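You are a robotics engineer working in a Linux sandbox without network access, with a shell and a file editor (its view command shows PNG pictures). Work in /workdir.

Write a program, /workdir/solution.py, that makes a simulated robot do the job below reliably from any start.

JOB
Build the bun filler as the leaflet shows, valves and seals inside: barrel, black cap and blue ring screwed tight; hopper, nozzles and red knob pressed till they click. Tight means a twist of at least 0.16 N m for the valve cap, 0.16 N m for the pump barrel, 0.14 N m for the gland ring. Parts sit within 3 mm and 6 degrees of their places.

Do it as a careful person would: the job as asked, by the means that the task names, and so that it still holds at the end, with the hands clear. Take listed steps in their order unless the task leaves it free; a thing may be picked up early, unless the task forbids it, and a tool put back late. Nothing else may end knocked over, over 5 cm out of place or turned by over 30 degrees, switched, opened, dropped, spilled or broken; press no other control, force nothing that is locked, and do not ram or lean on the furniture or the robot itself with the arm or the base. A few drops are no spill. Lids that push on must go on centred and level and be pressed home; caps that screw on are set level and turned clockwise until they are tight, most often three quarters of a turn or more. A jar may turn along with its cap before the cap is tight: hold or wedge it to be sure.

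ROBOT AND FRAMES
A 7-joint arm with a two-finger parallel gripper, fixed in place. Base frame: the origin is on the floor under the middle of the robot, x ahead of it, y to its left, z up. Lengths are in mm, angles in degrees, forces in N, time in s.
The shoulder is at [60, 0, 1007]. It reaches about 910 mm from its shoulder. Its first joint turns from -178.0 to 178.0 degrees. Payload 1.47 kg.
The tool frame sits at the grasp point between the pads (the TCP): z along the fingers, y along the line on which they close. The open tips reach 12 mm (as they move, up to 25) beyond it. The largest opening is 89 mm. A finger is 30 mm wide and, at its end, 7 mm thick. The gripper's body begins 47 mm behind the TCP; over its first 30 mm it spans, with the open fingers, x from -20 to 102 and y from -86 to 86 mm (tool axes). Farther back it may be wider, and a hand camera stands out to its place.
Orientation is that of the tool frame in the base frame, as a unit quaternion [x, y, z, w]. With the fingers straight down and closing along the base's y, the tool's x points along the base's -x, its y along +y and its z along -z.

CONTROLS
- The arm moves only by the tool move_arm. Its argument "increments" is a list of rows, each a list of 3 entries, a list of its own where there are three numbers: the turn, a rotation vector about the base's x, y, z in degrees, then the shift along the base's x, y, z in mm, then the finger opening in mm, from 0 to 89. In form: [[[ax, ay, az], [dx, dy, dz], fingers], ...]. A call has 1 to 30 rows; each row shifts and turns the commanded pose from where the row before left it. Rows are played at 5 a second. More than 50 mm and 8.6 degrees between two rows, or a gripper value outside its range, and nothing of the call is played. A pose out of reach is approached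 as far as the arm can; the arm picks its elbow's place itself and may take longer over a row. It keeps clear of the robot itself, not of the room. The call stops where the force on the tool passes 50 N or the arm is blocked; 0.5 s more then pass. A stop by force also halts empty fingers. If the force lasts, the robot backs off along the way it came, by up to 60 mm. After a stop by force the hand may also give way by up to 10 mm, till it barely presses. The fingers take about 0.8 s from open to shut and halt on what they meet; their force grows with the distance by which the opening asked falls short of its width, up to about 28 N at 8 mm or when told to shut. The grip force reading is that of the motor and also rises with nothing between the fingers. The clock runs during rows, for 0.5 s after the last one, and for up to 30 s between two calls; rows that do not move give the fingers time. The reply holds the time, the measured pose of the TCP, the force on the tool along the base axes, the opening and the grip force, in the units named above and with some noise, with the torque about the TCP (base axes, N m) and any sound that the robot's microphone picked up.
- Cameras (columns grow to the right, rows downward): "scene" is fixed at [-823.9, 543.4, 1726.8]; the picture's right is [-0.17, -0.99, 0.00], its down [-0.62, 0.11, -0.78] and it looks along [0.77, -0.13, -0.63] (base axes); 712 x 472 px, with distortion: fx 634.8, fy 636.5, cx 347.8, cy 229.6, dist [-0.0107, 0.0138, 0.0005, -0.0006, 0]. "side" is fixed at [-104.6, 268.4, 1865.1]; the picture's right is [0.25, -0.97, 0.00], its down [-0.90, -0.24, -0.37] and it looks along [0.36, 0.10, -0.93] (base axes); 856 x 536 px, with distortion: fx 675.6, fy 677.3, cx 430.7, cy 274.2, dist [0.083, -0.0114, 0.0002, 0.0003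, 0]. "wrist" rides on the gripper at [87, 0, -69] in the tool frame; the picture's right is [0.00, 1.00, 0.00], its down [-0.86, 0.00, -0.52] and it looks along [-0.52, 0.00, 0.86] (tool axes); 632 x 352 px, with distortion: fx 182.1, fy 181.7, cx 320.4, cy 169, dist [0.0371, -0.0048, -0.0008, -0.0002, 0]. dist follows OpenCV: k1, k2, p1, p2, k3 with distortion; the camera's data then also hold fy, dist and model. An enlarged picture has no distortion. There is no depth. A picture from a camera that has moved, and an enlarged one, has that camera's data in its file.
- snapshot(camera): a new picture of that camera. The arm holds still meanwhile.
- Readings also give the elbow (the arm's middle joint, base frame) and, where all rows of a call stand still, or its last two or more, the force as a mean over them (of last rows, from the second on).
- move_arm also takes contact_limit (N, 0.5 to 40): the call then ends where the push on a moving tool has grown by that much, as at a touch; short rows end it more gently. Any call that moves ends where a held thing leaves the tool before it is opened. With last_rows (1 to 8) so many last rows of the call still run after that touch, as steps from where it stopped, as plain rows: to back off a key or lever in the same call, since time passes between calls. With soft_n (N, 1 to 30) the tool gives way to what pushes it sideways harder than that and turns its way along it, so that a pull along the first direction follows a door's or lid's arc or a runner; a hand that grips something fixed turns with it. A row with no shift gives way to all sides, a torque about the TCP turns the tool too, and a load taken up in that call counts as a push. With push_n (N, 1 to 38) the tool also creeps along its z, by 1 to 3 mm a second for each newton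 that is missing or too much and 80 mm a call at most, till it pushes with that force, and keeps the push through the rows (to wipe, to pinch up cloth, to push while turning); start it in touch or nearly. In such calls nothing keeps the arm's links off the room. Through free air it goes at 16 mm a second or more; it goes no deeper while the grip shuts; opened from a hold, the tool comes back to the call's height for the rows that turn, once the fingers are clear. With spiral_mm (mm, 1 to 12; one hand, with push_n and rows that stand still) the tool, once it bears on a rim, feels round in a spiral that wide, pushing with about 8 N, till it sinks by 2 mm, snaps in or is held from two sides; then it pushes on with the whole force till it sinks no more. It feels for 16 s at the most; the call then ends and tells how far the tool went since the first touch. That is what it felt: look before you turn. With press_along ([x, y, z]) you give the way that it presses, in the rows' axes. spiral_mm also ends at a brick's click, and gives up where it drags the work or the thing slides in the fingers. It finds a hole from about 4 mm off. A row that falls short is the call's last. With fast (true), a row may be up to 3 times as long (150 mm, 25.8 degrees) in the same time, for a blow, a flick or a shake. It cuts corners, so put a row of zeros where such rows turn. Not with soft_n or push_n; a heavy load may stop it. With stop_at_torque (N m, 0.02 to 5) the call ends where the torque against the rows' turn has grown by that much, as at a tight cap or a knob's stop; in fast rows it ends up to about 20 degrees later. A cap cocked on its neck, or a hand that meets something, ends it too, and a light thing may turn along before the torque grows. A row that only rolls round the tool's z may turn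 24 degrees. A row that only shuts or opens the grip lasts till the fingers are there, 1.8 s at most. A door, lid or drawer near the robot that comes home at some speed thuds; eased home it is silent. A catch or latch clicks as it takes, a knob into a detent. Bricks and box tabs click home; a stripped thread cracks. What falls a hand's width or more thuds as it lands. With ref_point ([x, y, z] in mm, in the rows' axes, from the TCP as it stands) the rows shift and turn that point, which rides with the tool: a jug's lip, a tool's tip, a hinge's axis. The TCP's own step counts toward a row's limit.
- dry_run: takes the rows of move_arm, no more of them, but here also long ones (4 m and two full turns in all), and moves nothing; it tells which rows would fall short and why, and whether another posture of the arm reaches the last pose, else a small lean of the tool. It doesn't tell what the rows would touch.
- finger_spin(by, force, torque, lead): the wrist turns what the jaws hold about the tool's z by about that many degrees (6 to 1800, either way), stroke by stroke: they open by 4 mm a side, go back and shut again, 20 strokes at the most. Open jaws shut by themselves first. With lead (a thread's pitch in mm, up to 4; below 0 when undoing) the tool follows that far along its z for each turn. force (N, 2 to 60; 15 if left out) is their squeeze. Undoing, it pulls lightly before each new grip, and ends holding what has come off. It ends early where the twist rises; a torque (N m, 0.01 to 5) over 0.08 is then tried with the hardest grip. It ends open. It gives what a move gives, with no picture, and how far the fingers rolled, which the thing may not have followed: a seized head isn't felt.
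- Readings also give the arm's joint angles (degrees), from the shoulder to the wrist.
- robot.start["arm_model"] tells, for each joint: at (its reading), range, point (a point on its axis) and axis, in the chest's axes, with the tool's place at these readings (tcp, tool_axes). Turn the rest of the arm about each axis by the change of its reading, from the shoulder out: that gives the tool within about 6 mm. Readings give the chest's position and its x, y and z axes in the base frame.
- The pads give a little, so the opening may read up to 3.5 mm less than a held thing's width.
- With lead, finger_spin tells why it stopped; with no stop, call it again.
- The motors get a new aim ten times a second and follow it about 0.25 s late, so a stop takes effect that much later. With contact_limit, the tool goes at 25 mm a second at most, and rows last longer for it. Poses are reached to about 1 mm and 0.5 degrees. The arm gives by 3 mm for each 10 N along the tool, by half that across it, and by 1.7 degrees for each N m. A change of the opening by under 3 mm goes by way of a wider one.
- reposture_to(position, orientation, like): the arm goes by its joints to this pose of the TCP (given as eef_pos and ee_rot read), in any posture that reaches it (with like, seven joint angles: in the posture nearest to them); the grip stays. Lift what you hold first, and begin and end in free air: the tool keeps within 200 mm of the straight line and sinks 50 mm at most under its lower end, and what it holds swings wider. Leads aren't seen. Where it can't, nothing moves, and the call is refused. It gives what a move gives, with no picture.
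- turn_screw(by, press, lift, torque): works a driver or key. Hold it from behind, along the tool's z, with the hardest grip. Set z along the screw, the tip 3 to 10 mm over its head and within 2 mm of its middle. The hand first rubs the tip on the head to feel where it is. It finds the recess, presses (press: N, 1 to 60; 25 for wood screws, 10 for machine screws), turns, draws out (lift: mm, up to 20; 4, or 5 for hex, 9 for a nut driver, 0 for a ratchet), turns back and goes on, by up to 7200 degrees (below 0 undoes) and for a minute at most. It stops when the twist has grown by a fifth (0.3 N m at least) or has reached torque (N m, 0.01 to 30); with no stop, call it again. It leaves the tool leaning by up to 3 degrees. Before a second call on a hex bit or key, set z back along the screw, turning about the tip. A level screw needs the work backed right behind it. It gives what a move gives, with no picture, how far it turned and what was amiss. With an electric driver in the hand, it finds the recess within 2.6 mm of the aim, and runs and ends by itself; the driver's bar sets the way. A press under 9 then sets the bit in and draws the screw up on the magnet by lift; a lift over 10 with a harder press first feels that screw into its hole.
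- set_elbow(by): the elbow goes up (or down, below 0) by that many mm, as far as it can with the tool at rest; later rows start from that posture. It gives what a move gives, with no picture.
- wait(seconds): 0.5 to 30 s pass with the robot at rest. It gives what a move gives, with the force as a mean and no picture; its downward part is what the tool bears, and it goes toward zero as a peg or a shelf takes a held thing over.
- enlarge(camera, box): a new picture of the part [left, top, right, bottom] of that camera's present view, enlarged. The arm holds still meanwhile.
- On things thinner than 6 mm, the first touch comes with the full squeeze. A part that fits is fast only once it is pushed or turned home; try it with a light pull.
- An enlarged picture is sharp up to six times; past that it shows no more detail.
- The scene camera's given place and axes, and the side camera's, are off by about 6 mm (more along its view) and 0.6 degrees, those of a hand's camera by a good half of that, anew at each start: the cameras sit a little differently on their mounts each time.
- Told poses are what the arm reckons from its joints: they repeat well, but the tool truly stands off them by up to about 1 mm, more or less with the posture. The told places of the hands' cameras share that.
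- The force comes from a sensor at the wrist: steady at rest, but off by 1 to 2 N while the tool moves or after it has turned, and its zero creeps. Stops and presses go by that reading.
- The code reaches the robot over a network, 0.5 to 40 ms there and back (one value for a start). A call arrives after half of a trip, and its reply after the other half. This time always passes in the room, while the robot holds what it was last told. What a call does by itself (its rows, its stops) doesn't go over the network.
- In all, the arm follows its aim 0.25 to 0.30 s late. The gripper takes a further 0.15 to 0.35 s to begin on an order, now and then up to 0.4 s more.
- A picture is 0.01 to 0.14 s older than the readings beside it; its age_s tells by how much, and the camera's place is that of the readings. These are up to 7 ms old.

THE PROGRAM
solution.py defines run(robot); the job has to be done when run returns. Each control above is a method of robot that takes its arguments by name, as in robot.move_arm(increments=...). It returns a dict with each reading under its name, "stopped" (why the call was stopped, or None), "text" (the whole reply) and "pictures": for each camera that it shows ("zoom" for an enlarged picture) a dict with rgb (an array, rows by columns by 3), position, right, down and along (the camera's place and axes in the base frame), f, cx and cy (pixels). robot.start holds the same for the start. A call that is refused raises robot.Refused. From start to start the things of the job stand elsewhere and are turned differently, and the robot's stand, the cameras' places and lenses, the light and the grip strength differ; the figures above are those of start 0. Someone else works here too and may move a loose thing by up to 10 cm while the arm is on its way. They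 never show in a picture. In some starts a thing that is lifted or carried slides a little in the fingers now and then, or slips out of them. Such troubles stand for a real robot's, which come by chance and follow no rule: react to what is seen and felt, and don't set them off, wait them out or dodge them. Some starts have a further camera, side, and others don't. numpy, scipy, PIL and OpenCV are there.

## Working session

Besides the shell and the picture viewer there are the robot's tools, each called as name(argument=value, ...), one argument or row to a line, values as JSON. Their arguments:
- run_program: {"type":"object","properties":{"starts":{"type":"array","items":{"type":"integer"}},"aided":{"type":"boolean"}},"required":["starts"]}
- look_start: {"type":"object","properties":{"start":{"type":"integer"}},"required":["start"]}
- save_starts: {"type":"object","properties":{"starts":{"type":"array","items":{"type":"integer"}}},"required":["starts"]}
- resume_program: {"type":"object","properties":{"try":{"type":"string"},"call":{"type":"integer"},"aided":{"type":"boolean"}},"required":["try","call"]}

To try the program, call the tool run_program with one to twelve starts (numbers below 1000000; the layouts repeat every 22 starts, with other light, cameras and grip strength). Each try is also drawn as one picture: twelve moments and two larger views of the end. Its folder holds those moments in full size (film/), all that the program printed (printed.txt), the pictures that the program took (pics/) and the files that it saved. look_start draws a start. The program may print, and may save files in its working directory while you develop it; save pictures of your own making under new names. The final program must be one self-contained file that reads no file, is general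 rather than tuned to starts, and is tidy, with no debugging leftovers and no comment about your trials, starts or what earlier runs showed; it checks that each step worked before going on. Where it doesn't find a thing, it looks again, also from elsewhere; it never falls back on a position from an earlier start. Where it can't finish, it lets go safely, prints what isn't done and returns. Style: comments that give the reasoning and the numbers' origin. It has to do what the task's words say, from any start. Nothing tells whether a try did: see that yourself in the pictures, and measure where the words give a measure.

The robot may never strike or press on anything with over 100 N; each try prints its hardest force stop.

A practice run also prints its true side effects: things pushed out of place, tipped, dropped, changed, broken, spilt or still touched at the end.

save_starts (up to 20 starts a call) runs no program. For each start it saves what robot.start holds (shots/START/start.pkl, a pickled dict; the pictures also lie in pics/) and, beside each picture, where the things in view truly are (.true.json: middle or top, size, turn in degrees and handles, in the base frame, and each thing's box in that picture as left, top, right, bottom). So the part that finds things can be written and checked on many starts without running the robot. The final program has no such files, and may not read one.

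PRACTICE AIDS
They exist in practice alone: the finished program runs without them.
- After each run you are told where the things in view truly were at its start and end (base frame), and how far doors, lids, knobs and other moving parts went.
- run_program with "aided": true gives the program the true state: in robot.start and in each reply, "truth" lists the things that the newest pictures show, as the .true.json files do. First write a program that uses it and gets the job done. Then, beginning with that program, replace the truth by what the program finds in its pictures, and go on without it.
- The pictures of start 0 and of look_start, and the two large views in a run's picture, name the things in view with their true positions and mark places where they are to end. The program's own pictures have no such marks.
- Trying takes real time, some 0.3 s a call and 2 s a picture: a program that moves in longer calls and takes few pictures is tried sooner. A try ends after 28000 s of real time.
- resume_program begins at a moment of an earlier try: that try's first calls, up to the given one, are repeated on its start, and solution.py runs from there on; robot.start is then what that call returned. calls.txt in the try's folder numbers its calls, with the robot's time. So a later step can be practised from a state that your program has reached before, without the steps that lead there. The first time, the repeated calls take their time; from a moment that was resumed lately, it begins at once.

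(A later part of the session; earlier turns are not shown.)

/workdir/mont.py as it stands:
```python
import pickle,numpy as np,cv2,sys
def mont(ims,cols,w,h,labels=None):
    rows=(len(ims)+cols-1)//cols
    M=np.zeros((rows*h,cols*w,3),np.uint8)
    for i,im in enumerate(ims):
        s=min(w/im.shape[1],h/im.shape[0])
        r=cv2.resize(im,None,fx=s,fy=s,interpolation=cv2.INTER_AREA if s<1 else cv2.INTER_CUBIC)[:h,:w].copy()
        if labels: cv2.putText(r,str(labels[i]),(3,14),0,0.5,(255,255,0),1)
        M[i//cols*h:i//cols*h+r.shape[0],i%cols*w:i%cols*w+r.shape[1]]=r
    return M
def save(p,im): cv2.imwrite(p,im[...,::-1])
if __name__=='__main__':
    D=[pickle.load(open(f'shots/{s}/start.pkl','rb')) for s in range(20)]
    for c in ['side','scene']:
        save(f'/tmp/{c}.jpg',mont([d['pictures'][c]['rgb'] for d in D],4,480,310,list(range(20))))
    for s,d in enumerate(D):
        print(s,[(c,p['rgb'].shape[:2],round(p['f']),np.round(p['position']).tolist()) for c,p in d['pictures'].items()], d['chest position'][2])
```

```bash
cd /workdir && cat src/b_shapes.py && cat src/e_room.py
```

```text
# ----------------------------------------------------------------------------------------
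# The things. Sizes are measured from enlarged pictures. Each thing's origin is the middle
# of its foot and its z is up when it stands as the leaflet shows it.
# ----------------------------------------------------------------------------------------

TABLE = 740.0  # height of the table top
BOARD = 8.0  # thickness of the two grey boards
SEAL_REST = 7.0  # the seals wait on little rests on a board

# Axes of the base's five ports, in the base's own frame.
INLET, PUMP, OUTLET = (-66, 17), (20, 17), (86, 17)
SPIGOTS = ((34, -37), (90, -37))

# Where the pads may bear on a part: from which height to which, how thick it is there (a cone:
# at both ends), how far off its axis that is, and how much worse it is than a good hold.
Hold = namedtuple("Hold", "low high width side handicap", defaults=(0, 0))


class Kind:
    """A sort of thing: how it looks and, for a part, how it is held.

    colour, probe: its colour class, and a point of it that shows that colour from all sides.
    squeeze: by how much the opening asked falls short of the width (8 mm is the full force).
    lying: tilt of its axis and height of its origin when it lies on its side.
    support: whether parts can stand on it.
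    """

    def __init__(self, name, solids, colour, probe, holds=(), squeeze=13, lying=None, support=False):
        self.name, self.solids, self.colour, self.probe = name, solids, colour, np.array(probe)
        self.holds, self.squeeze, self.lying, self.support = holds, squeeze, lying, support
        self.skin = np.vstack([solid.skin(3 if holds else 6) for solid in solids])
        self.bounds = Box(self.skin.min(0), self.skin.max(0))
        self.girth, _, self.height = self.bounds.high
        self.middle = self.height / 2 * UP
        self.radius = norm(self.skin - self.middle, axis=1).max()

    def plus(self, part, at, height):
        """This kind with a part of another mounted on it."""
        mounted = Lathe(part.solids[0].section + [0, height], at)
        return Kind(self.name, self.solids + [mounted], self.colour, self.probe, support=self.support)


BASE = Kind("base", [
    Box((-120, -61, 0), (120, 60, 6)),
    Box((-98, -13, 6), (111.8, 46.8, 37.3)),
    Box((18.3, -54.6, 6), (105.7, -13, 29.4)),
    Lathe([(21.8, 37.8), (21.8, 72), (19.6, 72), (18.3, 70.7), (18.3, 56), (8.8, 56),
           (7.9, 55.1), (7.9, 38)], INLET),
    Lathe([(21.6, 37.8), (21.6, 54), (19.6, 54), (18.3, 52.7), (18.3, 38)], PUMP),
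    Lathe([(16, 37.8), (16, 52), (12.7, 52), (12.7, 60.6), (11.5, 61.8), (8.8, 61.8),
           (7.9, 60.9), (7.9, 38)], OUTLET),
    *(Lathe([(0, 30), (4.9, 30), (4.9, 40.8), (3.7, 42), (0, 42)], at) for at in SPIGOTS),
], "grey", (62, -37, 30), support=True)


def holder(at, inner, outer):
    """A ring or a peg, 10 mm high, on a board."""
    return Lathe([(inner, BOARD), (outer, BOARD), (outer, BOARD + 10), (inner, BOARD + 10)], at)


PLATE = Box((-128, -133, 0), (128, 133, BOARD))
FITTINGS_BOARD = Kind("fittings board", [
    PLATE, holder((10, 80), 15.5, 20), holder((-85, -105), 8.5, 13), holder((-25, -105), 8.5, 13),
    holder((40, -105), 0, 4.5), holder((95, -105), 0, 4.5),
], "grey", (0, -120, BOARD), support=True)
PARTS_BOARD = Kind("parts board", [
    PLATE, holder((-55, 60), 19, 26),
    *(Box((x - 3, -109, BOARD), (x + 3, -91, BOARD + SEAL_REST)) for x in (-37, -13, 43, 67)),
], "grey", (0, -120, BOARD), support=True)
# An A3 sheet that leans back by 30 degrees, with its lower edge on a foot 4.5 mm high.
LEAFLET = Kind("leaflet", [Box((-210, 0, 0), (210, 1, 297))], "pale", (0, 0, 15), lying=(30, 4.5))

VALVE = Kind("valve", [Lathe([
    (0, 0), (6.3, 0), (7.3, 1), (7.3, 14), (6, 16), (6, 35), (5, 36), (0, 36)])],
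    "blue", (0, 0, 14), [Hold(25, 36, 12)], lying=(93, 7.3))
CAP = Kind("black cap", [Lathe([
    (13.5, 0), (16.4, 0), (16.4, 27.8), (14.1, 30), (0, 30), (0, 25), (13.5, 25)])],
    "dark", (0, 0, 8), [Hold(10, 28, 32.8)], lying=(90, 16.4))
SEAL = Kind("seal", [Lathe([
    (12.1, 0), (16.5, 0), (17.5, 1), (17.5, 5), (16.5, 6), (12.1, 6)])],
    "red", (15, 0, 3), [Hold(0.3, 6, 35)], squeeze=3.5)
BARREL = Kind("barrel", [Lathe([
    (15, 0), (17.4, 0), (17.4, 10), (21.3, 10), (21.3, 25.2), (17.5, 26.4), (17.5, 90),
    (15, 90)])],
    "steel", (0, 0, 45), [Hold(60, 90, 35)], lying=(93, 21.8))
PISTON = Kind("piston", [Lathe([
    (0, 0), (14.3, 0), (14.3, 16.2), (5.9, 16.2), (5.9, 115), (4, 115), (4, 124), (3, 125),
    (0, 125)])],
    "steel", (0, 0, 50), [Hold(94, 115, 11.8)], lying=(95, 15.5))
GLAND = Kind("blue ring", [Lathe([
    (17.8, 0), (21.9, 0), (21.9, 14.7), (20.7, 16), (6.6, 16), (6.6, 11), (17.8, 11)])],
    "blue", (13, 0, 12), [Hold(2.5, 15, 43.8)], lying=(90, 21.9))
KNOB = Kind("red knob", [Lathe([
    (4.8, 0), (14.7, 0), (15.9, 2), (15.9, 18.5), (13, 23.8), (0, 25), (0, 10), (4.8, 10)])],
    "red", (0, 0, 14), [Hold(4, 19, 31.8)], lying=(90, 15.9))
# Too wide for the hand, the hopper is pinched by its wall; out of reach there, by its flange.
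HOPPER = Kind("hopper", [Lathe([
    (14.7, 0), (17.6, 0), (17.6, 10.5), (22.3, 10.5), (22.3, 15), (17.8, 15), (17.8, 30), (55.1, 75),
    (55.1, 110), (52.3, 110), (52.3, 76.2), (14.7, 30)])],
    "steel", (0, 0, 60), lying=(63, 15.7),
    holds=[Hold(86, 110, 6.5, 53), Hold(86, 110, 6.5, -53), Hold(10, 15, 44.6, handicap=10)])
LID = Kind("lid", [Lathe([
    (0, 0), (51, 0), (51, 8), (56.7, 9.4), (8.4, 10), (8.4, 19.3), (12.9, 20.3),
    (12.9, 31), (10.9, 33), (0, 33)])],
    "dark", (0, 0, 25), [Hold(17, 31, 25.8)])
NOZZLE = Kind("nozzle", [Lathe([
    (0, 0), (9.8, 0), (9.8, 16), (8, 16), (6.1, 22), (2.9, 74), (0, 74)])],
    "steel", (0, 0, 16), [Hold(22, 60, (12.7, 7.8)), Hold(52, 74, (8.8, 6), handicap=1.5)],
    lying=(96.5, 11.5))

PARTS = {HOPPER: 1, LID: 1, GLAND: 1, KNOB: 1, SEAL: 2, BARREL: 1, PISTON: 1, VALVE: 2, CAP: 1,
         NOZZLE: 2}


class Thing:
    """One thing in the room, and where it was last seen."""

    def __init__(self, kind, frame, score=0.0):
        self.kind, self.frame, self.score = kind, frame, score

    @property
    def foot(self):
        return self.frame[:3, 3]

    @property
    def axis(self):
        return self.frame[:3, 2]

    @property
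    def middle(self):
        return apply(self.frame, self.kind.middle)


# ----------------------------------------------------------------------------------------
# What is known of the room.
# ----------------------------------------------------------------------------------------

# Things show 55 to 85 % of their edges; clutter that happens to fit stays under 50 %.
CONVINCING = 0.52


class Room:
    """Where the things are, as last seen."""

    def __init__(self):
        self.table = None  # points that span the table top
        self.base = None  # with all that has been mounted on it
        self.furniture = []  # the boards and the leaflet
        self.loose = []

    @property
    def things(self):
        return ([self.base] if self.base else []) + self.furniture + self.loose

    def others(self, *left_out):
        return [thing for thing in self.things if thing not in left_out]

    def find_table(self, pictures):
        """The table is the largest patch, at its height, that all views show as wood."""
        steps = np.arange(-1100, 1100, 10)
        points = np.stack(np.meshgrid(steps, steps, TABLE), -1).reshape(-1, 3)
        votes, views = np.zeros((2, len(points)))
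        for picture in pictures:
            seen = picture.inside(picture.project(points)[0])
            views[seen] += 1
            votes[seen] += picture.shows("wood", points[seen])
        wood = np.uint8(votes > 0.6 * views).reshape(len(steps), -1)
        # Things on the table cut its wood into pieces; widened by 50 mm they join up.
        count, patches = cv2.connectedComponents(cv2.dilate(wood, np.ones((11, 11))))
        if count < 2:
            raise Mishap("no table is in view")
        largest = np.bincount(patches[wood > 0]).argmax()
        self.table = points[(patches == largest).ravel()]

    def ground(self, points):
        """The height of the level surface under each point: the table, a board or the base."""
        heights = np.full(len(points), TABLE)
        for thing in self.things:
            if thing.kind.support:
                own = apply(inverse(thing.frame), points)[:, :2]
                for box in (solid for solid in thing.kind.solids if isinstance(solid, Box)):
                    over = ((own > box.low[:2]) & (own < box.high[:2])).all(1)
                    heights[over] = np.maximum(heights[over], TABLE + box.high[2])
        return heights

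    def spots(self, grid, centre=SHOULDER, radius=1000):
        """A grid of places round a centre where something could stand."""
        steps = np.arange(-radius, radius, grid)
        spots = np.stack(np.meshgrid(centre[0] + steps, centre[1] + steps, TABLE), -1).reshape(-1, 3)
        spots = spots[norm((spots - centre)[:, :2], axis=1) < radius]
        spots = spots[within_hull(self.table, spots)]
        spots[:, 2] = self.ground(spots)
        return spots

    def free_spots(self, part):
        """A few roomy, level places well within reach where a part can be set down."""
        spots = self.spots(20)
        reach = norm((spots - SHOULDER)[:, :2], axis=1)
        # Between the things that stand on the table there is sure to be table.
        feet = np.vstack([apply(thing.frame, thing.kind.skin) for thing in self.furniture + [self.base]])
        spots = spots[(reach > 440) & (reach < 670) & within_hull(feet[feet[:, 2] < TABLE + 10], spots, -25)]
        footprint = (part.kind.girth if part.kind is LID else 22) + 8
        for azimuth in range(0, 360, 45):
            spots = spots[self.ground(spots + footprint * level(azimuth)) == spots[:, 2]]
        standing = np.vstack([apply(thing.frame, thing.kind.skin) for thing in self.others(part)])
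        room = cKDTree(standing[standing[:, 2] > TABLE + BOARD + 2, :2]).query(spots[:, :2])[0]
        spots, room = spots[room > part.kind.girth + 20], room[room > part.kind.girth + 20]
        chosen = []
        for spot in spots[np.argsort(norm(spots - part.middle, axis=1) / 15 - np.minimum(room, 100))]:
            if len(chosen) < 5 and all(norm(spot - other) > 80 for other in chosen):
                chosen.append(spot)
        return chosen

    def find_fixture(self, kind, pictures, **where):
        """The base, a board or the leaflet, with how well it matches as its score; or None."""
        guesses = Search(pictures, [thing for thing in self.things if thing.kind is not kind]).guesses(
            kind, *(kind.lying or (0, 0)), self.spots(10, **where) * [1, 1, 0] + TABLE * UP, 10, 1)
        if not guesses or guesses[0].score < 0.45:
            return None
        return fit(guesses[0], pictures, freedom((8, 8, 0), (0, 0, 4)), blur=8)

    def find_parts(self, kind, count, pictures, ghosts=(), **where):
        """Up to so many more parts of a kind, the likeliest first; ghosts are known not to be any."""
        # A doubtful find of another kind must not hide this one.
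        sure = [thing for thing in self.things
                if thing not in self.loose or thing.kind is kind or thing.score > CONVINCING]
        search, found = Search(pictures, sure), []
        # Parts stand, lean with one side on a board's edge, lie, or stand on their heads.
        # The later ways cost much more time, and are tried only while a part is missing.
        lean = np.degrees(np.arctan(BOARD / (1.2 * kind.girth)))
        standing = [(0, 0)] + [(0, SEAL_REST)] * (kind is SEAL)
        standing += [(lean, BOARD / 1.2)] * bool(kind.height < 2 * kind.girth)
        fallen = [kind.lying] * bool(kind.lying) + [(180, kind.height)] * (kind is not SEAL)
        for ways in [standing, fallen] if kind.colour == "steel" else [standing + fallen]:
            for tilt, height in ways:
                grid = 8 if kind.radius > 60 and 45 < tilt < 135 else 3
                for guess in search.guesses(kind, tilt, height, self.spots(grid, **where), grid, count + 2):
                    if guess.score > 0.3 and all(norm(guess.middle - ghost.middle) > 10 for ghost in ghosts):
                        slack = freedom((grid, grid, grid), (10, 10, 0), guess.frame[:3, :3])
                        found.append(fit(guess, pictures, slack, sure, blur=grid + 1))
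                        found[-1].score = (found[-1].score + guess.score) / 2
            best = []
            for thing in sorted(found, key=lambda thing: -thing.score):
                if all(norm(thing.middle - other.middle) > 1.5 * kind.radius for other in best):
                    best.append(thing)
            if sum(thing.score > CONVINCING for thing in best) >= count:
                break
        return best[:count]

    def clearance(self, points, left_out=(), enough=30.0):
        """How near the points come to the table and the things, up to enough."""
        least = min(points[:, 2].min() - TABLE, enough)
        extent = Box(points.min(0), points.max(0))
        for thing in self.others(*left_out):
            if extent.distance(thing.middle[None])[0] > thing.kind.radius + least:
                continue
            own = apply(inverse(thing.frame), points)
            bounds, reach = thing.kind.bounds, max(least, 0)
            own = own[((own > bounds.low - reach) & (own < bounds.high + reach)).all(1)]
            for solid in thing.kind.solids if len(own) else ():
                least = min(least, solid.distance(own).min())
        return least
```

```bash
cd /workdir && cat L S; ls runs 2>/dev/null | tail; ls | head -40; ./L 018_start13 195 262 | cut -c1-200
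```

```text
#!/bin/bash
# L run from to [q]
d=$(ls -d /workdir/runs/$1*|head -1)
if [ "$4" = q ]; then awk -v a=$2 -v b=$3 '$1>=a && $1<=b' $d/log.txt | cut -c1-220
else awk -v a=$2 -v b=$3 '$1>=a && $1<=b' $d/log.txt | sed -E 's/ q \[[^]]*\]//; s/ cpu 0.[0-9]//; s/ +\. move_a/ m/; s/^ *([0-9]+) +[0-9.]+/\1/; s/, /,/g; s/stopped in row ([0-9]+): the force on the tool changed.*/TOUCH/' | cut -c1-200; fi
#!/usr/bin/env python3
"""./S runprefix [maxlines]: what was out of the ordinary"""
import sys,glob,re
for d in sorted(glob.glob('/workdir/runs/'+sys.argv[1]+'*')):
    out=[]; done=0; end=''; last=None
    for l in open(d+'/log.txt'):
        m=re.match(r'\s*(\d+)\s+([\d.]+)\s+(.*)',l)
        if not m: out.append(l.rstrip()[:150]); continue
        n,t,s=m.groups(); s=re.sub(r' cpu \S+$','',s).replace('.0,',',').replace(', ',',').replace('-0,','0,')
        if s.startswith('DONE'): done+=1; continue
        if s.startswith('END'): end=f'{n} calls {t}s {s}'; continue
        if s.startswith('PRINT'): s=s[6:]
        elif s.startswith('> aside'): s=' '.join(s.split()[1:3])
        elif re.match('> (press|screw) False|> resists|CRASH',s): pass
        elif s.startswith('DRY'): s='DRY'
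        elif 'heard' in s and re.search('heard: (?!snap)',s) or '50 N' in s or 'blocked' in s: s=s[s.index('!!'):][:70]
        elif s.startswith('> check_hold') and max(map(abs,eval(s.split()[4])))>5: s='slid '+s.split()[4]
        else: continue
        if s!=last and 'is built' not in s: out.append(f'{n} {s[:110]}')
        last=s
    print('##',d.split('/')[-1],'done',done,end); print('   '+' | '.join(out[:int(sys.argv[2]) if len(sys.argv)>2 else 16]))
016_start8
017_start4
018_start0
018_start12
018_start13
018_start15
018_start5
018_start6
018_start7
018_start8
L
S
build.sh
dev
lay.py
mont.py
pics
runs
shots
solution.py
src
src_v1
src_v2
start0
195 m 12 [458.2,451.8,1006.4] F [0.0,0.2,-0.1] w 8.8 28.1
196   fit#27 check_hold nozzle pics [54] score 0.67 moved [-0.4,-0.1,0.5] foot [457.8,452.0,930.0] tilt 0.3 ERR [-1.8,1.0,2.6] true tilt 0
196  > check_hold in hand [-0.1,-0.4,-0.7] axis [0.3,0.2,-0.0]
197   fit#28 hover base pics [55] score 0.65 moved [-0.6,0.9,0.0] foot [407.6,447.9,741.3] tilt 0.0 ERR [-1.2,1.8,64.5] true tilt 0
198 m 29 cont=6 [458.7,452.2,872.6] F [-0.1,-0.1,-0.7] w 8.5 28.3
199   fit#29 check_hold nozzle pics [56] score 0.69 moved [-0.3,-0.1,0.3] foot [458.8,452.2,796.6] tilt 0.6 ERR [-1.4,0.9,4.2] true tilt 0
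199  > check_hold in hand [-0.0,-0.5,-0.9] axis [-0.3,0.1,-0.0]
199   fit#30 line_up base pics [56] score 0.61 moved [-0.7,-0.5,0.0] foot [406.9,447.4,741.3] tilt 0.0 ERR [-1.9,1.3,64.5] true tilt 0
200 m 4 cont=6 [457.1,452.1,867.4] F [0.0,0.2,-0.7] w 8.5 28.0
201 m 1 [457.1,451.9,865.4] F [-0.4,0.0,-0.5] w 8.5 28.0
202 m 1 [457.2,453.3,863.9] F [0.1,-0.2,-0.6] w 8.5 27.3
203 m 1 [457.0,452.1,861.1] F [0.1,-0.1,-0.3] w 8.5 27.7
204 m 1 [457.3,453.2,860.1] F [0.1,0.3,-0.1] w 8.5 28.2
205 m 1 [457.4,453.0,858.6] F [-0.3,0.7,1.2] w 8.5 27.7
206 m 1 [457.4,452.8,857.6] F [-0.6,0.3,2.7] w 8.5 27.8
207 m 1 [457.5,452.9,855.2] F [0.1,1.0,1.3] w 8.5 28.0
208 m 1 [457.4,452.6,855.1] F [-0.3,1.0,3.4] w 8.5 27.7
208  > lower short 0.9 off [0.1,-0.0]
209 m 1 [457.8,453.0,854.4] F [-0.6,0.8,4.9] w 8.5 27.7
210 m 1 [458.0,453.0,854.2] F [-0.7,0.3,5.9] w 8.5 28.1
211 m 1 [457.7,452.8,854.1] F [-0.3,0.0,6.9] w 8.5 28.2
212 m 1 [457.8,452.9,853.6] F [-0.5,-0.3,8.1] w 8.5 27.6
213 m 1 [457.9,453.0,853.3] F [-0.5,-0.4,8.5] w 8.5 28.0
214 m 1 [457.8,452.9,852.8] F [0.4,0.3,9.2] w 8.5 27.4
215 m 1 [457.7,452.8,852.5] F [0.2,0.3,10.7] w 8.5 28.0
216 m 1 [457.5,452.3,849.2] F [0.6,0.9,7.9] w 8.5 27.8 !! heard: snap
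216  > lower short 7.1 off [0.1,-0.3]
217 m 1 [457.6,452.3,849.1] F [0.8,1.2,4.6] w 8.5 28.0
218 m 1 [457.4,452.0,849.0] F [0.8,1.4,3.1] w 8.5 28.3
219 m 1 [457.0,451.9,849.1] F [1.9,2.4,2.0] w 8.5 28.1
220 m 1 [456.8,451.9,849.2] F [2.5,1.7,0.7] w 8.5 27.3
221 m 1 [456.8,451.8,849.2] F [1.4,1.4,-1.3] w 8.5 27.9
221  > press True
222 m 2 [456.8,451.9,849.2] F [0.1,0.1,0.2] w 25.2 0.1
223 m 7 [456.3,451.7,894.9] F [0.1,0.1,0.1] w 25.2 0.1
225 m 5 [513.1,355.8,982.3] F [0.3,-0.1,0.1] w 25.2 0.0
229 m 7 [353.5,496.3,982.2] F [0.0,0.0,-0.1] w 25.2 0.1
231   fit#31 inspect base pics [57,58,59,60] score 0.64 moved [0.3,-0.2,0.0] foot [407.3,447.2,741.3] tilt 0.0 ERR [-1.5,1.1,64.5] true tilt 0
231   fit#32 inspect nozzle pics [57,59] score 0.64 moved [-0.6,-0.6,0.5] foot [457.3,452.6,771.8] tilt 1.8 ERR [-2.5,0.9,2.4] true tilt 2
231   DONE 2 [2.2,0.4,1.8]
231 ==== STEP 3 second nozzle
233 m 6 [336.8,352.0,997.4] F [0.2,0.2,0.0] w 25.2 0.2
237 m 9 [507.6,150.7,944.4] F [0.0,0.1,0.0] w 25.2 0.0
239   fit#33 inspect nozzle pics [61,63] score 0.67 moved [0.6,-0.0,2.4] foot [403.1,238.4,753.2] tilt 98.6 ERR [-0.9,1.0,2.2] true tilt 98
239  > to_seat None
239  > aside p90 g[-24.9,0.0,41.0] c9.1 take [33.0,376.0,771.0,-163.0,12.0,-5.0] o28 c2.1 put [75.0,497.0,772.0,107.0,-6.0,-2.0] o28 c0.9 cpu 64.3
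241 m 25 [378.2,192.5,916.4] F [0.2,-0.4,0.1] w 28.4 0.0
242 m 23 cont=6 [378.4,192.7,814.6] F [-0.2,0.1,0.1] w 28.4 0.2
243   fit#34 take nozzle pics [65] score 0.52 moved [-0.2,-0.6,-0.0] foot [403.0,237.9,753.2] tilt 98.6 ERR [-1.1,0.4,2.2] true tilt 98
244 m 12 cont=6 [376.4,201.9,771.4] F [0.2,-0.1,0.2] w 28.4 0.1
245 m 2 [378.8,202.6,775.5] F [-0.8,-0.8,8.5] w 0.0 22.0
245 PRINT At the second nozzle: the fingers closed to 0.0 mm,not on the nozzle.
247 m 27 [379.2,204.1,820.1] F [1.1,0.1,0.6] w 0.0 23.2 !! stopped in row 3: the held thing left the tool; the commanded pose is now the measured one
247 PRINT At the second nozzle: the arm stopped on its way (stopped in row 3: the held thing left the tool; the commanded pose is now the measured one).
249 m 26 [476.2,148.7,914.1] F [0.0,0.2,-0.2] w 0.0 22.4
253 m 8 [327.2,303.2,924.9] F [0.2,0.5,-0.6] w 0.0 22.5
255   fit#35 inspect nozzle pics [66,68] score 0.69 moved [2.5,2.8,0.5] foot [405.6,240.6,753.3] tilt 98.1 ERR [-0.6,1.3,2.7] true tilt 98
255  > to_seat None
255  > aside p90 g[-24.9,0.0,41.0] c9.1 take [33.0,380.0,772.0,-164.0,12.0,-5.0] o28 c2.1 put [75.0,497.0,772.0,107.0,-6.0,-2.0] o28 c0.9 cpu 64.4
257 m 25 [381.1,194.6,916.4] F [0.2,0.2,0.1] w 28.1 0.1
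258 m 23 cont=6 [380.6,194.6,816.3] F [-0.1,-0.1,0.0] w 28.1 0.0
259   fit#36 take nozzle pics [70] score 0.52 moved [-0.2,-0.7,-0.0] foot [405.4,239.9,753.3] tilt 98.1 ERR [-0.8,0.6,2.7] true tilt 98
260 m 12 cont=6 [380.2,204.8,771.5] F [0.1,0.0,0.1] w 28.1 0.0
261 m 1 [378.8,204.9,771.5] F [0.3,-0.1,0.0] w 28.1 0.0
262 m 1 [379.7,203.2,771.5] F [0.0,-0.5,-0.1] w 28.1 0.1
```

```bash
cd /workdir && ./L 018_start13 262 360 | grep -v "^[0-9]* m [0-9]* \[.*w 0.0 2[0-9]\.[0-9]$" | cut -c1-170 | head -70
```

```text
262 m 1 [379.7,203.2,771.5] F [0.0,-0.5,-0.1] w 28.1 0.1
263 m 1 [378.8,204.6,771.9] F [0.3,-0.1,-0.2] w 28.1 0.1
264 PRINT At the second nozzle: the fingers closed to 0.0 mm,not on the nozzle.
266 m 27 [383.3,206.7,810.7] F [2.2,0.6,6.2] w 0.0 22.9 !! stopped in row 3: the held thing left the tool; the commanded pose is now the measured one
266 PRINT At the second nozzle: the arm stopped on its way (stopped in row 3: the held thing left the tool; the commanded pose is now the measured one).
274   fit#37 inspect nozzle pics [71,73] score 0.65 moved [2.4,1.6,-0.5] foot [407.6,241.7,752.6] tilt 97.8 ERR [-0.5,0.2,1.2] true tilt 98
274  > to_seat None
274  > aside p90 g[-24.9,0.0,41.0] c9.1 take [33.0,382.0,771.0,-163.0,12.0,-5.0] o28 c2.1 put [75.0,497.0,772.0,107.0,-6.0,-2.0] o28 c0.9 cpu 55.0
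276 m 25 [384.0,196.5,913.3] F [0.1,0.1,0.0] w 28.1 0.1
277 m 22 cont=6 [384.3,196.8,816.9] F [0.0,0.2,0.1] w 28.1 0.1
278   fit#38 take nozzle pics [75] score 0.51 moved [0.1,0.1,0.0] foot [407.7,241.8,752.6] tilt 97.8 ERR [-0.4,0.2,1.2] true tilt 98
279 m 12 cont=6 [381.7,205.7,771.5] F [-0.3,-0.1,0.1] w 28.1 0.0
280 PRINT At the second nozzle: the fingers closed to 0.0 mm,not on the nozzle.
282 m 27 [385.5,208.8,808.7] F [1.9,1.0,2.9] w 0.0 22.9 !! stopped in row 3: the held thing left the tool; the commanded pose is now the measured one
282 PRINT At the second nozzle: the arm stopped on its way (stopped in row 3: the held thing left the tool; the commanded pose is now the measured one).
290   fit#39 inspect nozzle pics [76,78] score 0.66 moved [2.8,2.3,0.3] foot [409.8,244.7,752.6] tilt 97.2 ERR [-0.6,0.5,1.5] true tilt 97
290  > to_seat None
290  > aside p90 g[-24.9,0.0,41.0] c9.1 take [33.0,386.0,772.0,-162.0,12.0,-4.0] o28 c2.1 put [75.0,497.0,772.0,107.0,-6.0,-2.0] o28 c0.9 cpu 62.1
292 m 24 [387.3,199.4,912.9] F [0.2,0.0,0.1] w 28.1 0.0
293 m 22 cont=6 [387.4,199.2,815.8] F [-0.3,-0.2,0.4] w 28.1 0.1
294   fit#40 take nozzle pics [80] score 0.52 moved [-0.2,-0.3,0.0] foot [409.6,244.5,752.6] tilt 97.2 ERR [-0.8,0.2,1.5] true tilt 97
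295 m 12 cont=6 [384.7,207.8,771.5] F [0.3,0.1,0.0] w 28.1 0.1
296 m 2 [384.7,207.7,772.0] F [0.0,0.0,1.4] w 11.2 27.9
297 m 6 cont=10 [384.6,207.3,777.5] F [-0.2,-0.1,0.0] w 0.0 22.9 !! stopped in row 3: the held thing left the tool; the commanded pose is now the measured one
297 PRINT At the second nozzle: the nozzle slipped out.
298 m 2 [384.6,207.3,777.6] F [-0.3,-0.1,0.0] w 12.1 0.1
299 m 7 [387.1,198.6,821.5] F [0.1,0.1,0.0] w 12.1 0.0
300     . wait 0 seco=3 [386.9,198.7,821.4] F [-0.3,-0.1,0.0] w 12.1 0.0
300  > recover None
302 m 26 [485.4,155.0,948.8] F [-0.4,0.2,-0.5] w 12.1 0.0
306 m 8 [380.6,357.5,975.4] F [-0.2,-0.1,-0.2] w 12.1 0.0
308   fit#41 inspect nozzle pics [81,83] score 0.14 moved [-0.1,-1.1,2.0] foot [390.3,211.6,742.4] tilt 8.2 ERR [-2.8,-2.5,32.6] true tilt 97
308   fit#42 inspect nozzle pics [81,83] score 0.18 moved [-4.9,5.1,-3.4] foot [388.6,207.6,739.1] tilt 21.1 ERR [1.4,3.8,27.2] true tilt 97
308   fit#43 inspect nozzle pics [81,83] score 0.22 moved [-1.4,1.4,-7.4] foot [387.6,207.3,738.9] tilt 30.1 ERR [0.8,8.7,24.5] true tilt 97
308 PRINT The nozzle isn't where it was; looking for it.
310 m 3 [381.6,357.8,975.8] F [0.0,0.1,-0.1] w 12.1 0.0
313 m 8 [485.4,155.4,948.0] F [-0.5,0.2,0.1] w 12.1 0.0
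314  > find_parts ('nozzle',[([390.0,216.0,745.0],98,0.54)])
316 m 3 [517.9,154.6,943.6] F [-0.2,0.0,-0.3] w 12.1 0.2
320 m 9 [349.1,357.5,997.6] F [0.1,-0.1,-0.3] w 12.1 0.0
322   fit#44 inspect nozzle pics [87,89] score 0.68 moved [-1.6,2.2,1.8] foot [411.3,246.3,751.8] tilt 97.0 ERR [-0.6,0.7,0.9] true tilt 97
322  > to_seat None
322  > aside p90 g[-24.9,0.0,41.0] c9.1 take [33.0,389.0,771.0,-161.0,12.0,-3.0] o28 c2.1 put [75.0,497.0,772.0,107.0,-6.0,-2.0] o28 c0.9 cpu 56.5
324 m 24 [390.5,200.1,915.6] F [-0.3,0.0,0.0] w 28.1 0.1
325 m 23 cont=6 [390.4,200.2,816.0] F [0.1,-0.2,0.0] w 28.1 0.1
326   fit#45 take nozzle pics [91] score 0.53 moved [0.5,0.4,0.1] foot [411.8,246.8,751.9] tilt 97.0 ERR [-0.2,1.1,1.0] true tilt 97
327 m 12 cont=6 [387.1,210.0,771.4] F [0.1,-0.1,0.1] w 28.1 0.1
328 m 2 [387.1,209.9,771.9] F [0.0,-0.5,1.7] w 11.2 28.2
329 m 6 cont=10 [387.2,209.9,776.4] F [-1.7,-1.2,3.8] w 0.0 22.9 !! TOUCH
329 PRINT At the second nozzle: the nozzle slipped out.
330 m 2 [387.2,209.9,776.6] F [0.0,0.2,-0.1] w 12.1 0.0
331 m 7 [389.6,200.7,818.9] F [-0.1,0.2,-0.5] w 12.1 0.0
332     . wait 0 seco=3 [389.5,200.8,818.8] F [-0.1,0.2,-0.6] w 12.1 0.1
332  > recover None
334 m 27 [489.2,157.6,947.7] F [-0.2,0.0,-0.6] w 12.1 0.2
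338 m 9 [395.6,393.7,1011.0] F [0.0,0.4,-0.4] w 12.1 0.0
340   fit#46 inspect nozzle pics [92,94] score 0.11 moved [0.8,-0.5,0.8] foot [387.5,218.8,740.9] tilt 2.8 ERR [-1.6,-1.1,31.4] true tilt 97
340   fit#47 inspect nozzle pics [92,94] score 0.19 moved [2.9,-0.6,-6.1] foot [381.1,214.2,741.4] tilt 33.5 ERR [10.4,-1.2,25.8] true tilt 97
340   fit#48 inspect nozzle pics [92,94] score 0.21 moved [-2.9,1.2,-4.3] foot [389.7,210.8,741.4] tilt 28.2 ERR [-0.4,9.2,27.6] true tilt 97
340 PRINT The nozzle isn't where it was; looking for it.
342 m 3 [396.6,392.6,1011.1] F [0.0,0.1,-0.4] w 12.1 0.1
345 m 9 [489.1,158.2,947.5] F [-0.1,0.1,-0.4] w 12.1 0.0
346  > find_parts ('nozzle',[([392.0,220.0,748.0],97,0.53)])
348 m 3 [492.0,160.3,917.8] F [-0.1,0.3,-0.4] w 12.1 0.0
352 m 8 [351.2,361.2,1000.4] F [-0.2,0.4,-0.3] w 12.1 0.0
354   fit#49 inspect nozzle pics [98,100] score 0.62 moved [-1.5,0.5,-0.3] foot [414.5,248.3,752.2] tilt 97.4 ERR [0.0,1.1,1.1] true tilt 97
354  > to_seat None
354  > aside p90 g[-24.9,0.0,41.0] c9.1 take [33.0,392.0,771.0,-162.0,12.0,-4.0] o28 c2.1 put [75.0,497.0,772.0,107.0,-6.0,-2.0] o28 c0.9 cpu 62.2
356 m 24 [392.1,202.2,916.8] F [-0.1,-0.1,-0.2] w 28.1 0.1
357 m 23 cont=6 [392.2,202.2,814.5] F [0.0,-0.1,0.0] w 28.1 0.0
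```

```bash
cd /workdir && cat src/c_arm.py
```

```text
# ----------------------------------------------------------------------------------------
# The arm and its hand.
# ----------------------------------------------------------------------------------------

SHOULDER = np.array([60.0, 0.0, 1007.0])
WIDE = 89.0  # the largest opening
OVERHEAD = 1070.0  # with the TCP this high the fingers clear the leaflet, the tallest thing


class Mishap(Exception):
    """A move or a step didn't go as it should."""


def tip_reach(opening):
    """How far the tips stand beyond the TCP: they swing on 55 mm links, from 12 to 25 mm."""
    return np.sqrt(55 ** 2 - (opening / 2 - 9) ** 2) - 30


@lru_cache(maxsize=None)
def hand_shape(opening):
    """The hand as blocks in the tool frame, measured from pictures."""
    y, z = opening / 2, tip_reach(opening)
    # A pad, its holder and three blocks for the links.
    finger = [((-16, y, z - 41), (16, y + 7, z)), ((-8, y, z - 52), (8, y + 14, z - 9)),
              ((-14, min(y, 13), -62), (14, y + 18, z - 40)), ((-7, y + 10, z - 75), (7, y + 33, z - 42)),
              ((-7, y + 30, z - 95), (7, min(y + 52, 86), z - 55))]
    # The gripper's body, which widens toward the wrist; the wrist; the camera and its strut;
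    # the black box on the other side. All have 2 mm to spare for a slight lean of the hand.
    body = [((-27, -52, -80), (29, 52, -47)), ((-35, -53, -120), (35, 53, -80)),
            ((-40, -55, -185), (40, 52, -120)), ((-45, -45, -290), (45, 45, -185)),
            ((72, -15, -103), (109, 15, -65)), ((30, -8, -131), (80, 8, -88)),
            ((-59, -19, -122), (-30, 19, -81))]
    fingers = [Box(np.multiply(a, (1, side, 1)), np.multiply(b, (1, side, 1)))
               for a, b in finger for side in (1, -1)]
    return fingers + [Box(*corners) for corners in body]


@lru_cache(maxsize=None)
def hand_points(opening):
    """Points all over the hand, for keeping it clear of things.

    The pads end 2.5 mm short: so the same clearance that keeps the hand 3 mm from its
    neighbours lets the tips go down to half a millimetre over the table.
    """
    boxes = hand_shape(opening)
    points = np.vstack([box.skin(4 if k < 4 else 10) for k, box in enumerate(boxes)])
    return np.minimum(points, [np.inf, np.inf, tip_reach(opening) - 2.5])


@lru_cache(maxsize=None)
def hand_in_view(opening):
    """What the camera sees of the hand: the fingers and the front of the body."""
    boxes = hand_shape(opening)
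    return Kind("hand", boxes[:6] + boxes[10:11], "dark", (0, 0, 0))


def pointing_down(heading, pitch=0.0):
    """The tool's axes with its camera side toward the heading; a pitch lifts that side."""
    x = level(heading)
    return np.stack([x, np.cross(-UP, x), -UP], 1) @ turn([0, pitch, 0])


def to_polar(frame):
    """A tool pose as the arm sees it: azimuth, radius, height, heading and lean (two numbers).

    Heading and lean count from the arm's own direction, so the heading is close to the
    wrist's roll. A path that is straight in these numbers never winds the wrist past its end.
    """
    out = frame[:3, 3] - SHOULDER
    azimuth = azimuth_of(out)
    local = turn(-azimuth * UP) @ frame[:3, :3]
    lean = swing(-UP, local[:, 2])
    heading = azimuth_of(lean.T @ local[:, 0])
    return np.array([azimuth, norm(out[:2]), frame[2, 3], heading, *turn_vector(lean)[:2]])


def from_polar(polar):
    azimuth, radius, height, heading, *lean = polar
    position = np.append((SHOULDER + radius * level(azimuth))[:2], height)
    return pose(position, turn(azimuth * UP) @ turn([*lean, 0]) @ pointing_down(heading))


def polar_path(start, goal):
    """Poses along the arm's natural arc from start to goal, about one row apart."""
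    a, b = to_polar(start), to_polar(goal)
    d = np.abs(b - a)
    length = norm([np.radians(d[0]) * max(a[1], b[1]), d[1], d[2]])
    angle = norm([b[0] + b[3] - a[0] - a[3], d[4], d[5]])
    return [from_polar(p) for p in np.linspace(a, b, int(max(length / 45, angle / 7.5)) + 2)[1:]]


class Arm:
    """Moves the tool through poses and keeps the newest readings."""

    def __init__(self, robot):
        self.robot = robot
        self.reading = robot.start
        self.model = {key: np.array(value) for key, value in robot.start["arm_model"].items()}
        self.chest = pose(robot.start["chest position"], np.array(robot.start["chest axes"]).T)
        self.opening = WIDE
        self.caught = 0  # how many catches have been heard to take, and not to let go again

    @property
    def tool(self):
        return pose(self.reading["eef_pos"], Rotation.from_quat(self.reading["ee_rot"]).as_matrix())

    @property
    def width(self):
        return self.reading["gripper_width"]

    @property
    def force(self):
        return np.array(self.reading["contact_force"])

    def forward(self, joints):
        """The tool's pose and each joint's point and axis at these joint angles."""
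        motion, points, axes = self.chest, [], []
        for point, axis, angle in zip(self.model["point"], self.model["axis"],
                                      joints - self.model["at"]):
            points.append(apply(motion, point))
            axes.append(motion[:3, :3] @ axis)
            motion = motion @ turned_about(point, turn(axis * angle))
        tool = motion @ pose(self.model["tcp"], self.model["tool_axes"].T)
        return tool, np.array(points), np.array(axes)

    def posture(self, frame):
        """Joint angles and points that reach a pose with the elbow up (joint 3 at 0), or None."""
        # The wrist's centre, 247 mm behind the TCP and 76 mm off the tool's axis, can't be
        # farther from the shoulder than upper arm and forearm are long.
        x, y, z = apply(inverse(frame), SHOULDER)
        if np.hypot(np.hypot(x, y) - 76, z + 247) > 645:
            return None
        azimuth, _, _, heading, *_ = to_polar(frame)
        joints = np.array([azimuth, 15, 0, 105, 0, 60, -heading])
        free = [0, 1, 3, 4, 5, 6]
        for _ in range(25):
            tool, points, axes = self.forward(joints)
            # One radian of turn counts as 200 mm of shift.
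            error = np.append(frame[:3, 3] - tool[:3, 3],
                              200 * np.radians(turn_vector(frame @ inverse(tool))))
            if norm(error) < 0.5:
                break
            slope = np.hstack([np.cross(axes, tool[:3, 3] - points), 200 * axes])[free].T
            step = np.degrees(np.linalg.solve(slope.T @ slope + 25 * np.eye(6), slope.T @ error))
            joints[free] += step * min(1, 25 / np.abs(step).max())
        else:
            return None
        # Keep off a stretched or folded elbow and a straight wrist, where the arm can't follow
        # a line. The last 10 degrees of roll, past the joint's end, come from a swing of the elbow.
        low, high = (-170, -80, -1, 20, -120, 14, -185), (170, 105, 1, 172, 120, 150, 185)
        return (joints, points) if np.all((joints > low) & (joints < high)) else None

    def row(self, shift=(0, 0, 0), rotation=(0, 0, 0)):
        return [[float(angle) for angle in rotation], [float(way) for way in shift], self.opening]

    def rows(self, frames, step=48.0, twist=8.5):
        """Rows from the present pose through the poses, none longer than step or twist."""
        rows = []
        for last, frame in zip([self.tool] + frames, frames):
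            shift, rotation = (frame - last)[:3, 3], turn_vector(frame @ inverse(last))
            count = int(max(norm(shift) / step, norm(rotation) / twist)) + 1
            rows += [self.row(shift / count, rotation / count)] * count
        return rows

    def note(self, reply):
        self.reading = reply
        sounds = " ".join(re.findall("heard:(.*)", reply["text"]))
        self.caught += len(re.findall("snap|click", sounds)) - sounds.count("pop")

    def play(self, rows, **options):
        """Plays rows. Returns why the arm stopped early, or None."""
        for first in range(0, len(rows), 30):
            self.note(self.robot.move_arm(increments=rows[first:first + 30], **options))
            if self.reading["stopped"] or "out of reach" in self.reading["text"]:
                return self.reading["stopped"] or "out of reach"
        return None

    def move(self, frames, step=48.0, **options):
        """Moves through poses where nothing should be in the way, and comes to rest."""
        stopped = self.play(self.rows(frames, step) + [self.row()], **options)
        if stopped:
            raise Mishap(f"the arm stopped on its way ({stopped})")

    def nudge(self, shift=(0, 0, 0), rotation=(0, 0, 0)):
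        """One short row. It adds to the commanded pose, so a push that is there stays."""
        self.play([self.row(shift, rotation)])

    def settle(self, frame):
        """Takes out what friction in the joints leaves of a move, up to a millimetre."""
        for _ in range(3):
            shift, rotation = (frame - self.tool)[:3, 3], turn_vector(frame @ inverse(self.tool))
            if norm(shift) < 0.6 and norm(rotation) < 0.5:
                break
            self.nudge(0.6 * shift, 0.6 * rotation)  # a joint that breaks loose goes a little far

    def can_follow(self, frames):
        """Asks the robot whether the arm gets through the poses from where it is."""
        frames = frames[::-1][::len(frames) // 30 + 1][::-1]
        return "would fall short" not in self.robot.dry_run(increments=self.rows(frames, np.inf, np.inf))

    def set_fingers(self, opening):
        self.opening = float(np.clip(opening, 0, WIDE))
        self.play([self.row()] * 2)

    def raise_elbow(self):
        """The arm drops its elbow when the wrist nears its end; this brings it back up."""
        posture = self.posture(self.tool)
        sag = posture[1][3, 2] - self.reading["elbow"][2] if posture else 0
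        if sag > 30 and abs(posture[0][6]) < 135:
            self.note(self.robot.set_elbow(by=float(sag)))

    def reposture(self, frame):
        """Goes to a pose in the plain elbow-up posture."""
        self.note(self.robot.reposture_to(
            position=frame[:3, 3].tolist(), like=self.posture(frame)[0].tolist(),
            orientation=Rotation.from_matrix(frame[:3, :3]).as_quat().tolist()))

    def spin(self, **options):
        """Turns what is between the fingers. Whether the twist rose to the torque asked for."""
        self.note(self.robot.finger_spin(**options))
        self.opening = min(self.width, WIDE)
        return "twist" in (self.reading["stopped"] or "")
```

```bash
cd /workdir && grep -A4 '^NOZZLE' src_v2/b_shapes.py; ./L 018_start15 180 330 | grep -E "> |PRINT|inspect nozzle|!!" | cut -c1-190 | head -50; grep -l "aside" runs/01[0-7]*/log.txt | tr '\n' ' '
```

```text
NOZZLE = Kind("nozzle", [Lathe([
    (0, 0), (9.8, 0), (9.8, 15.3), (6.8, 17.5), (3, 74), (0, 74)])],
    "steel", (0, 0, 16), [Hold(22, 60, (13, 8))], lying=(96.5, 11.5))

PARTS = {HOPPER: 1, LID: 1, GLAND: 1, KNOB: 1, SEAL: 2, BARREL: 1, PISTON: 1, VALVE: 2, CAP: 1,
183   fit#25 inspect nozzle pics [49,51] score 0.61 moved [0.3,-0.3,-0.7] foot [645.9,86.2,750.9] tilt 96.5 ERR [0.1,1.1,0.3] true tilt 96
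183  > to_seat None
183  > aside p90 g[-24.9,0.0,41.0] c9.1 take [5.0,620.0,771.0,-49.0,5.0,4.0] o28 c0.5 put [36.0,555.0,780.0,77.0,-6.0,1.0] o28 c0.7 cpu 47.7
195  > check_hold in hand [-1.1,0.2,-0.1] axis [0.0,-0.2,0.4]
202  > lower short 2.1 off [0.3,0.2]
212   fit#28 inspect nozzle pics [55,57] score 0.68 moved [-0.6,0.9,-0.1] foot [526.0,286.7,759.2] tilt 97.6 ERR [0.1,0.7,-0.1] true tilt 97
212  > to_seat None
212  > aside p90 g[-24.9,0.0,41.0] c9.1 take [36.0,555.0,779.0,77.0,-7.0,2.0] o28 c0.7 put [36.0,555.0,780.0,77.0,-6.0,1.0] o28 c0.7 cpu 51.9
224  > check_hold in hand [-1.1,0.0,0.1] axis [0.0,0.2,0.8]
231  > lower short 2.1 off [0.3,-0.1]
241   fit#32 inspect nozzle pics [61,63] score 0.66 moved [-0.8,0.4,-0.7] foot [526.1,285.9,758.7] tilt 97.7 ERR [-0.8,-0.0,-0.6] true tilt 97
241  > to_seat None
241  > aside p90 g[-24.9,0.0,41.0] c9.1 take [36.0,555.0,778.0,77.0,-7.0,2.0] o28 c0.8 put [36.0,555.0,780.0,77.0,-6.0,1.0] o28 c0.7 cpu 47.9
252  > check_hold in hand [-0.7,0.2,-0.4] axis [0.0,-0.2,0.7]
259  > lower short 2.0 off [1.0,0.3]
269   fit#35 inspect nozzle pics [67,69] score 0.68 moved [-1.2,0.8,-0.3] foot [526.0,286.4,758.8] tilt 97.4 ERR [-0.7,0.6,-0.4] true tilt 97
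269  > to_seat None
269  > aside p90 g[-24.9,0.0,41.0] c9.1 take [36.0,555.0,778.0,77.0,-7.0,2.0] o28 c0.8 put [36.0,555.0,780.0,77.0,-6.0,1.0] o28 c0.7 cpu 49.9
283  > check_hold in hand [-1.0,0.1,-0.1] axis [0.0,-0.0,0.7]
290  > lower short 2.0 off [0.8,0.4]
300   fit#38 inspect nozzle pics [73,75] score 0.68 moved [-0.6,0.9,-0.4] foot [526.7,286.7,758.7] tilt 97.5 ERR [-0.1,0.9,-0.5] true tilt 97
300  > to_seat None
300  > aside p90 g[-24.9,0.0,41.0] c9.1 take [36.0,556.0,778.0,77.0,-7.0,2.0] o28 c0.8 put [36.0,555.0,780.0,77.0,-6.0,1.0] o28 c0.7 cpu 42.8
311  > check_hold in hand [-0.3,0.1,-0.3] axis [0.0,-0.0,0.7]
318  > lower short 1.6 off [0.3,0.0]
328   fit#41 inspect nozzle pics [79,81] score 0.68 moved [-0.7,0.5,0.3] foot [525.8,285.8,759.0] tilt 97.4 ERR [0.2,0.0,-0.1] true tilt 97
328  > to_seat None
328  > aside p90 g[-24.9,0.0,41.0] c9.1 take [36.0,555.0,779.0,77.0,-7.0,2.0] o28 c0.7 put [36.0,555.0,780.0,77.0,-6.0,1.0] o28 c0.7 cpu 43.9
runs/011_start2/log.txt runs/016_start1/log.txt runs/016_start11/log.txt runs/016_start12/log.txt runs/016_start3/log.txt runs/016_start6/log.txt runs/016_start8/log.txt 
```

```bash
cd /workdir && cat dev/off.py dev/sub.py; cat dev/test_plan.py | head -60
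```

```text
"""offline harness: exec the sources, load collected runs"""
import glob,pickle,sys,time,os
os.environ.setdefault('OMP_NUM_THREADS','1'); os.environ.setdefault('OPENBLAS_NUM_THREADS','1')
sys.path.insert(0,'/workdir')
from mont import mont,save
for _f in sorted(glob.glob('/workdir/src/*.py')): exec(compile(open(_f).read(),_f,'exec'))
NAMES={'bun filler base':BASE,'poppet valve':VALVE,'sealing ring':SEAL,'pump piston':PISTON,'hopper lid':LID,'filling nozzle':NOZZLE,'valve cap':CAP,'pump barrel':BARREL,'gland ring':GLAND,'plunger knob':KNOB,'custard hopper':HOPPER}
def rundir(s): return sorted(glob.glob(f'/workdir/runs/0[01][089]_start{s}'))[-1]
def load(s):
    d=rundir(s); S=pickle.load(open(d+'/shots.pkl','rb')); st,T=pickle.load(open(d+'/start.pkl','rb'))
    return S,st,T
def told_of(z): return pose(z['position'],Rotation.from_matrix(np.c_[z['right'],z['down'],z['along']]).as_matrix())
def pics(S,tag,mount): return [Picture(z,told_of(z),mount,[Thing(hand_in_view(round(z['w'])),z['tool'])]) for z in S if z['cam']=='wrist' and z['tag']==tag]
def draw(p,things,scale=1,others=(),col=(0,255,0)):
    im=cv2.resize(p.rgb.clip(0,255).astype(np.uint8),None,fx=scale,fy=scale,interpolation=cv2.INTER_CUBIC)
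    for t in things:
        if p.project(t.middle)[1]<20: continue
        pts,px,_=p.outline(t,5/scale); ok=p.sees(apply(t.frame,pts),[o for o in others if o is not t])
        for u,v in (px[ok]+.5)*scale-.5: im[int(round(v)),int(round(u))]=col
    return im
KINDS={k.name:k for k in list(PARTS)+[BASE,LEAFLET,FITTINGS_BOARD,PARTS_BOARD]}
_k=BASE
for _i,_s in enumerate(STEPS): KINDS[f'base{_i+1}']=_k=_k.plus(_s.kind,_s.port,_s.seat)
def load_room(s):
    tab,th=pickle.load(open(f'/workdir/dev/room{s}.pkl','rb')); room=Room(); room.table=tab
    th=[Thing(KINDS[n],f) for n,f in th]; room.base=th[0]; room.furniture=th[1:4]; room.loose=th[4:]
    for t in room.loose:
        a=angle_between(t.axis,UP)
        if a<5 or a>170: t.frame=pose([*t.middle[:2],room.ground(t.middle[None])[0]+7*(t.kind is SEAL)])
        else:
            p=apply(t.frame,t.kind.skin); t.frame=shifted(t.frame,max(0,740-p[:,2].min())*UP)
    class R: pass
    r=R(); r.start=pickle.load(open(rundir(s)+'/start.pkl','rb'))[0]
    return room,Arm(r),r
def topdown(room,extra=()):
    im=np.full((560,600,3),255,np.uint8); P=lambda p:(((np.asarray(p)[...,:2]+[200,250])/2*[1,-1]+[0,559]).astype(int))
    cv2.polylines(im,[cv2.convexHull(P(room.table))],True,(200,150,100))
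    for r in (400,715): cv2.circle(im,tuple(P(SHOULDER)),r//2,(200,200,200))
    C={'blue':(0,0,255),'red':(255,0,0),'dark':(0,0,0),'steel':(0,150,150),'grey':(190,190,190),'pale':(220,200,120)}
    for t in room.things:
        q=P(apply(t.frame,t.kind.skin)); q=q[(q>=0).all(1)&(q<[600,560]).all(1)]; im[q[:,1],q[:,0]]=C[t.kind.colour]
        if t.kind in PARTS and t.axis[2]<.99: cv2.arrowedLine(im,tuple(P(t.middle)),tuple(P(t.middle+80*unit(t.axis*[1,1,0]))),(255,0,255))
    for e in extra:
        q=P(e); q=q[(q>=0).all(1)&(q<[600,560]).all(1)]; im[q[:,1],q[:,0]]=(0,200,0)
    return im
def sub(f,a,b,n=1):
    import glob
    f=glob.glob(f'/workdir/src/{f}*')[0] if '/' not in f else f
    s=open(f).read(); assert s.count(a)==n,(f,a[:60],s.count(a)); open(f,'w').write(s.replace(a,b))
def cut(f,a,z,b):
    """replace from the start of a up to (not including) z"""
    import glob
    f=glob.glob(f'/workdir/src/{f}*')[0] if '/' not in f else f
    s=open(f).read(); assert s.count(a)==1,(f,a,s.count(a)); i=s.index(a); j=s.index(z,i+1) if z else len(s); open(f,'w').write(s[:i]+b+s[j:])
"""FROM=9 python dev/test_plan.py 44 45 .."""
exec(open('/workdir/dev/off.py').read())
FROM=int(os.environ.get('FROM',0))
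for s in map(int,sys.argv[1:]):
    room,arm,_=load_room(s); pl=Planner(arm,room); out=[]; T0=time.time()
    for i,st in enumerate(STEPS):
        part=[t for t in room.loose if t.kind is st.kind][0]; o=st.kind.name.split()[-1]; t0=time.time()
        f=lambda p:f"p{p[0].pitch}({to_polar(p[1].tool)[3]:.0f}>{to_polar(p[2].tool)[3]:.0f} c{p[0].cost+p[1].cost+p[2].cost:.1f})"
        seat=room.base.frame@pose((*st.port,st.rest))
        if i>=FROM:
            for k in range(4):
                p=pl.to_seat(part,seat,st.fixing)
                if p: o+=' '+f(p); break
                for th in pl.hindrances(part,Thing(st.kind,seat),st.fixing):
                    p=pl.aside(th)
                    if p: break
                if not p: o+=' FAIL'; break
                o+=' aside '+(th.kind.name+' ')*(th is not part)+f(p); th.frame=p[2].part.frame
            else: o+=' FAIL'
            if 'aside' in o or 'FAIL' in o or p[0].pitch or p[1].cost+p[2].cost>3 or time.time()-t0>8: out.append(o+' %.0fs'%(time.time()-t0))
        room.loose.remove(part); room.base.kind=KINDS[f'base{i+1}']
    print(s%22,' | '.join(out),round(time.time()-T0),flush=True)
```

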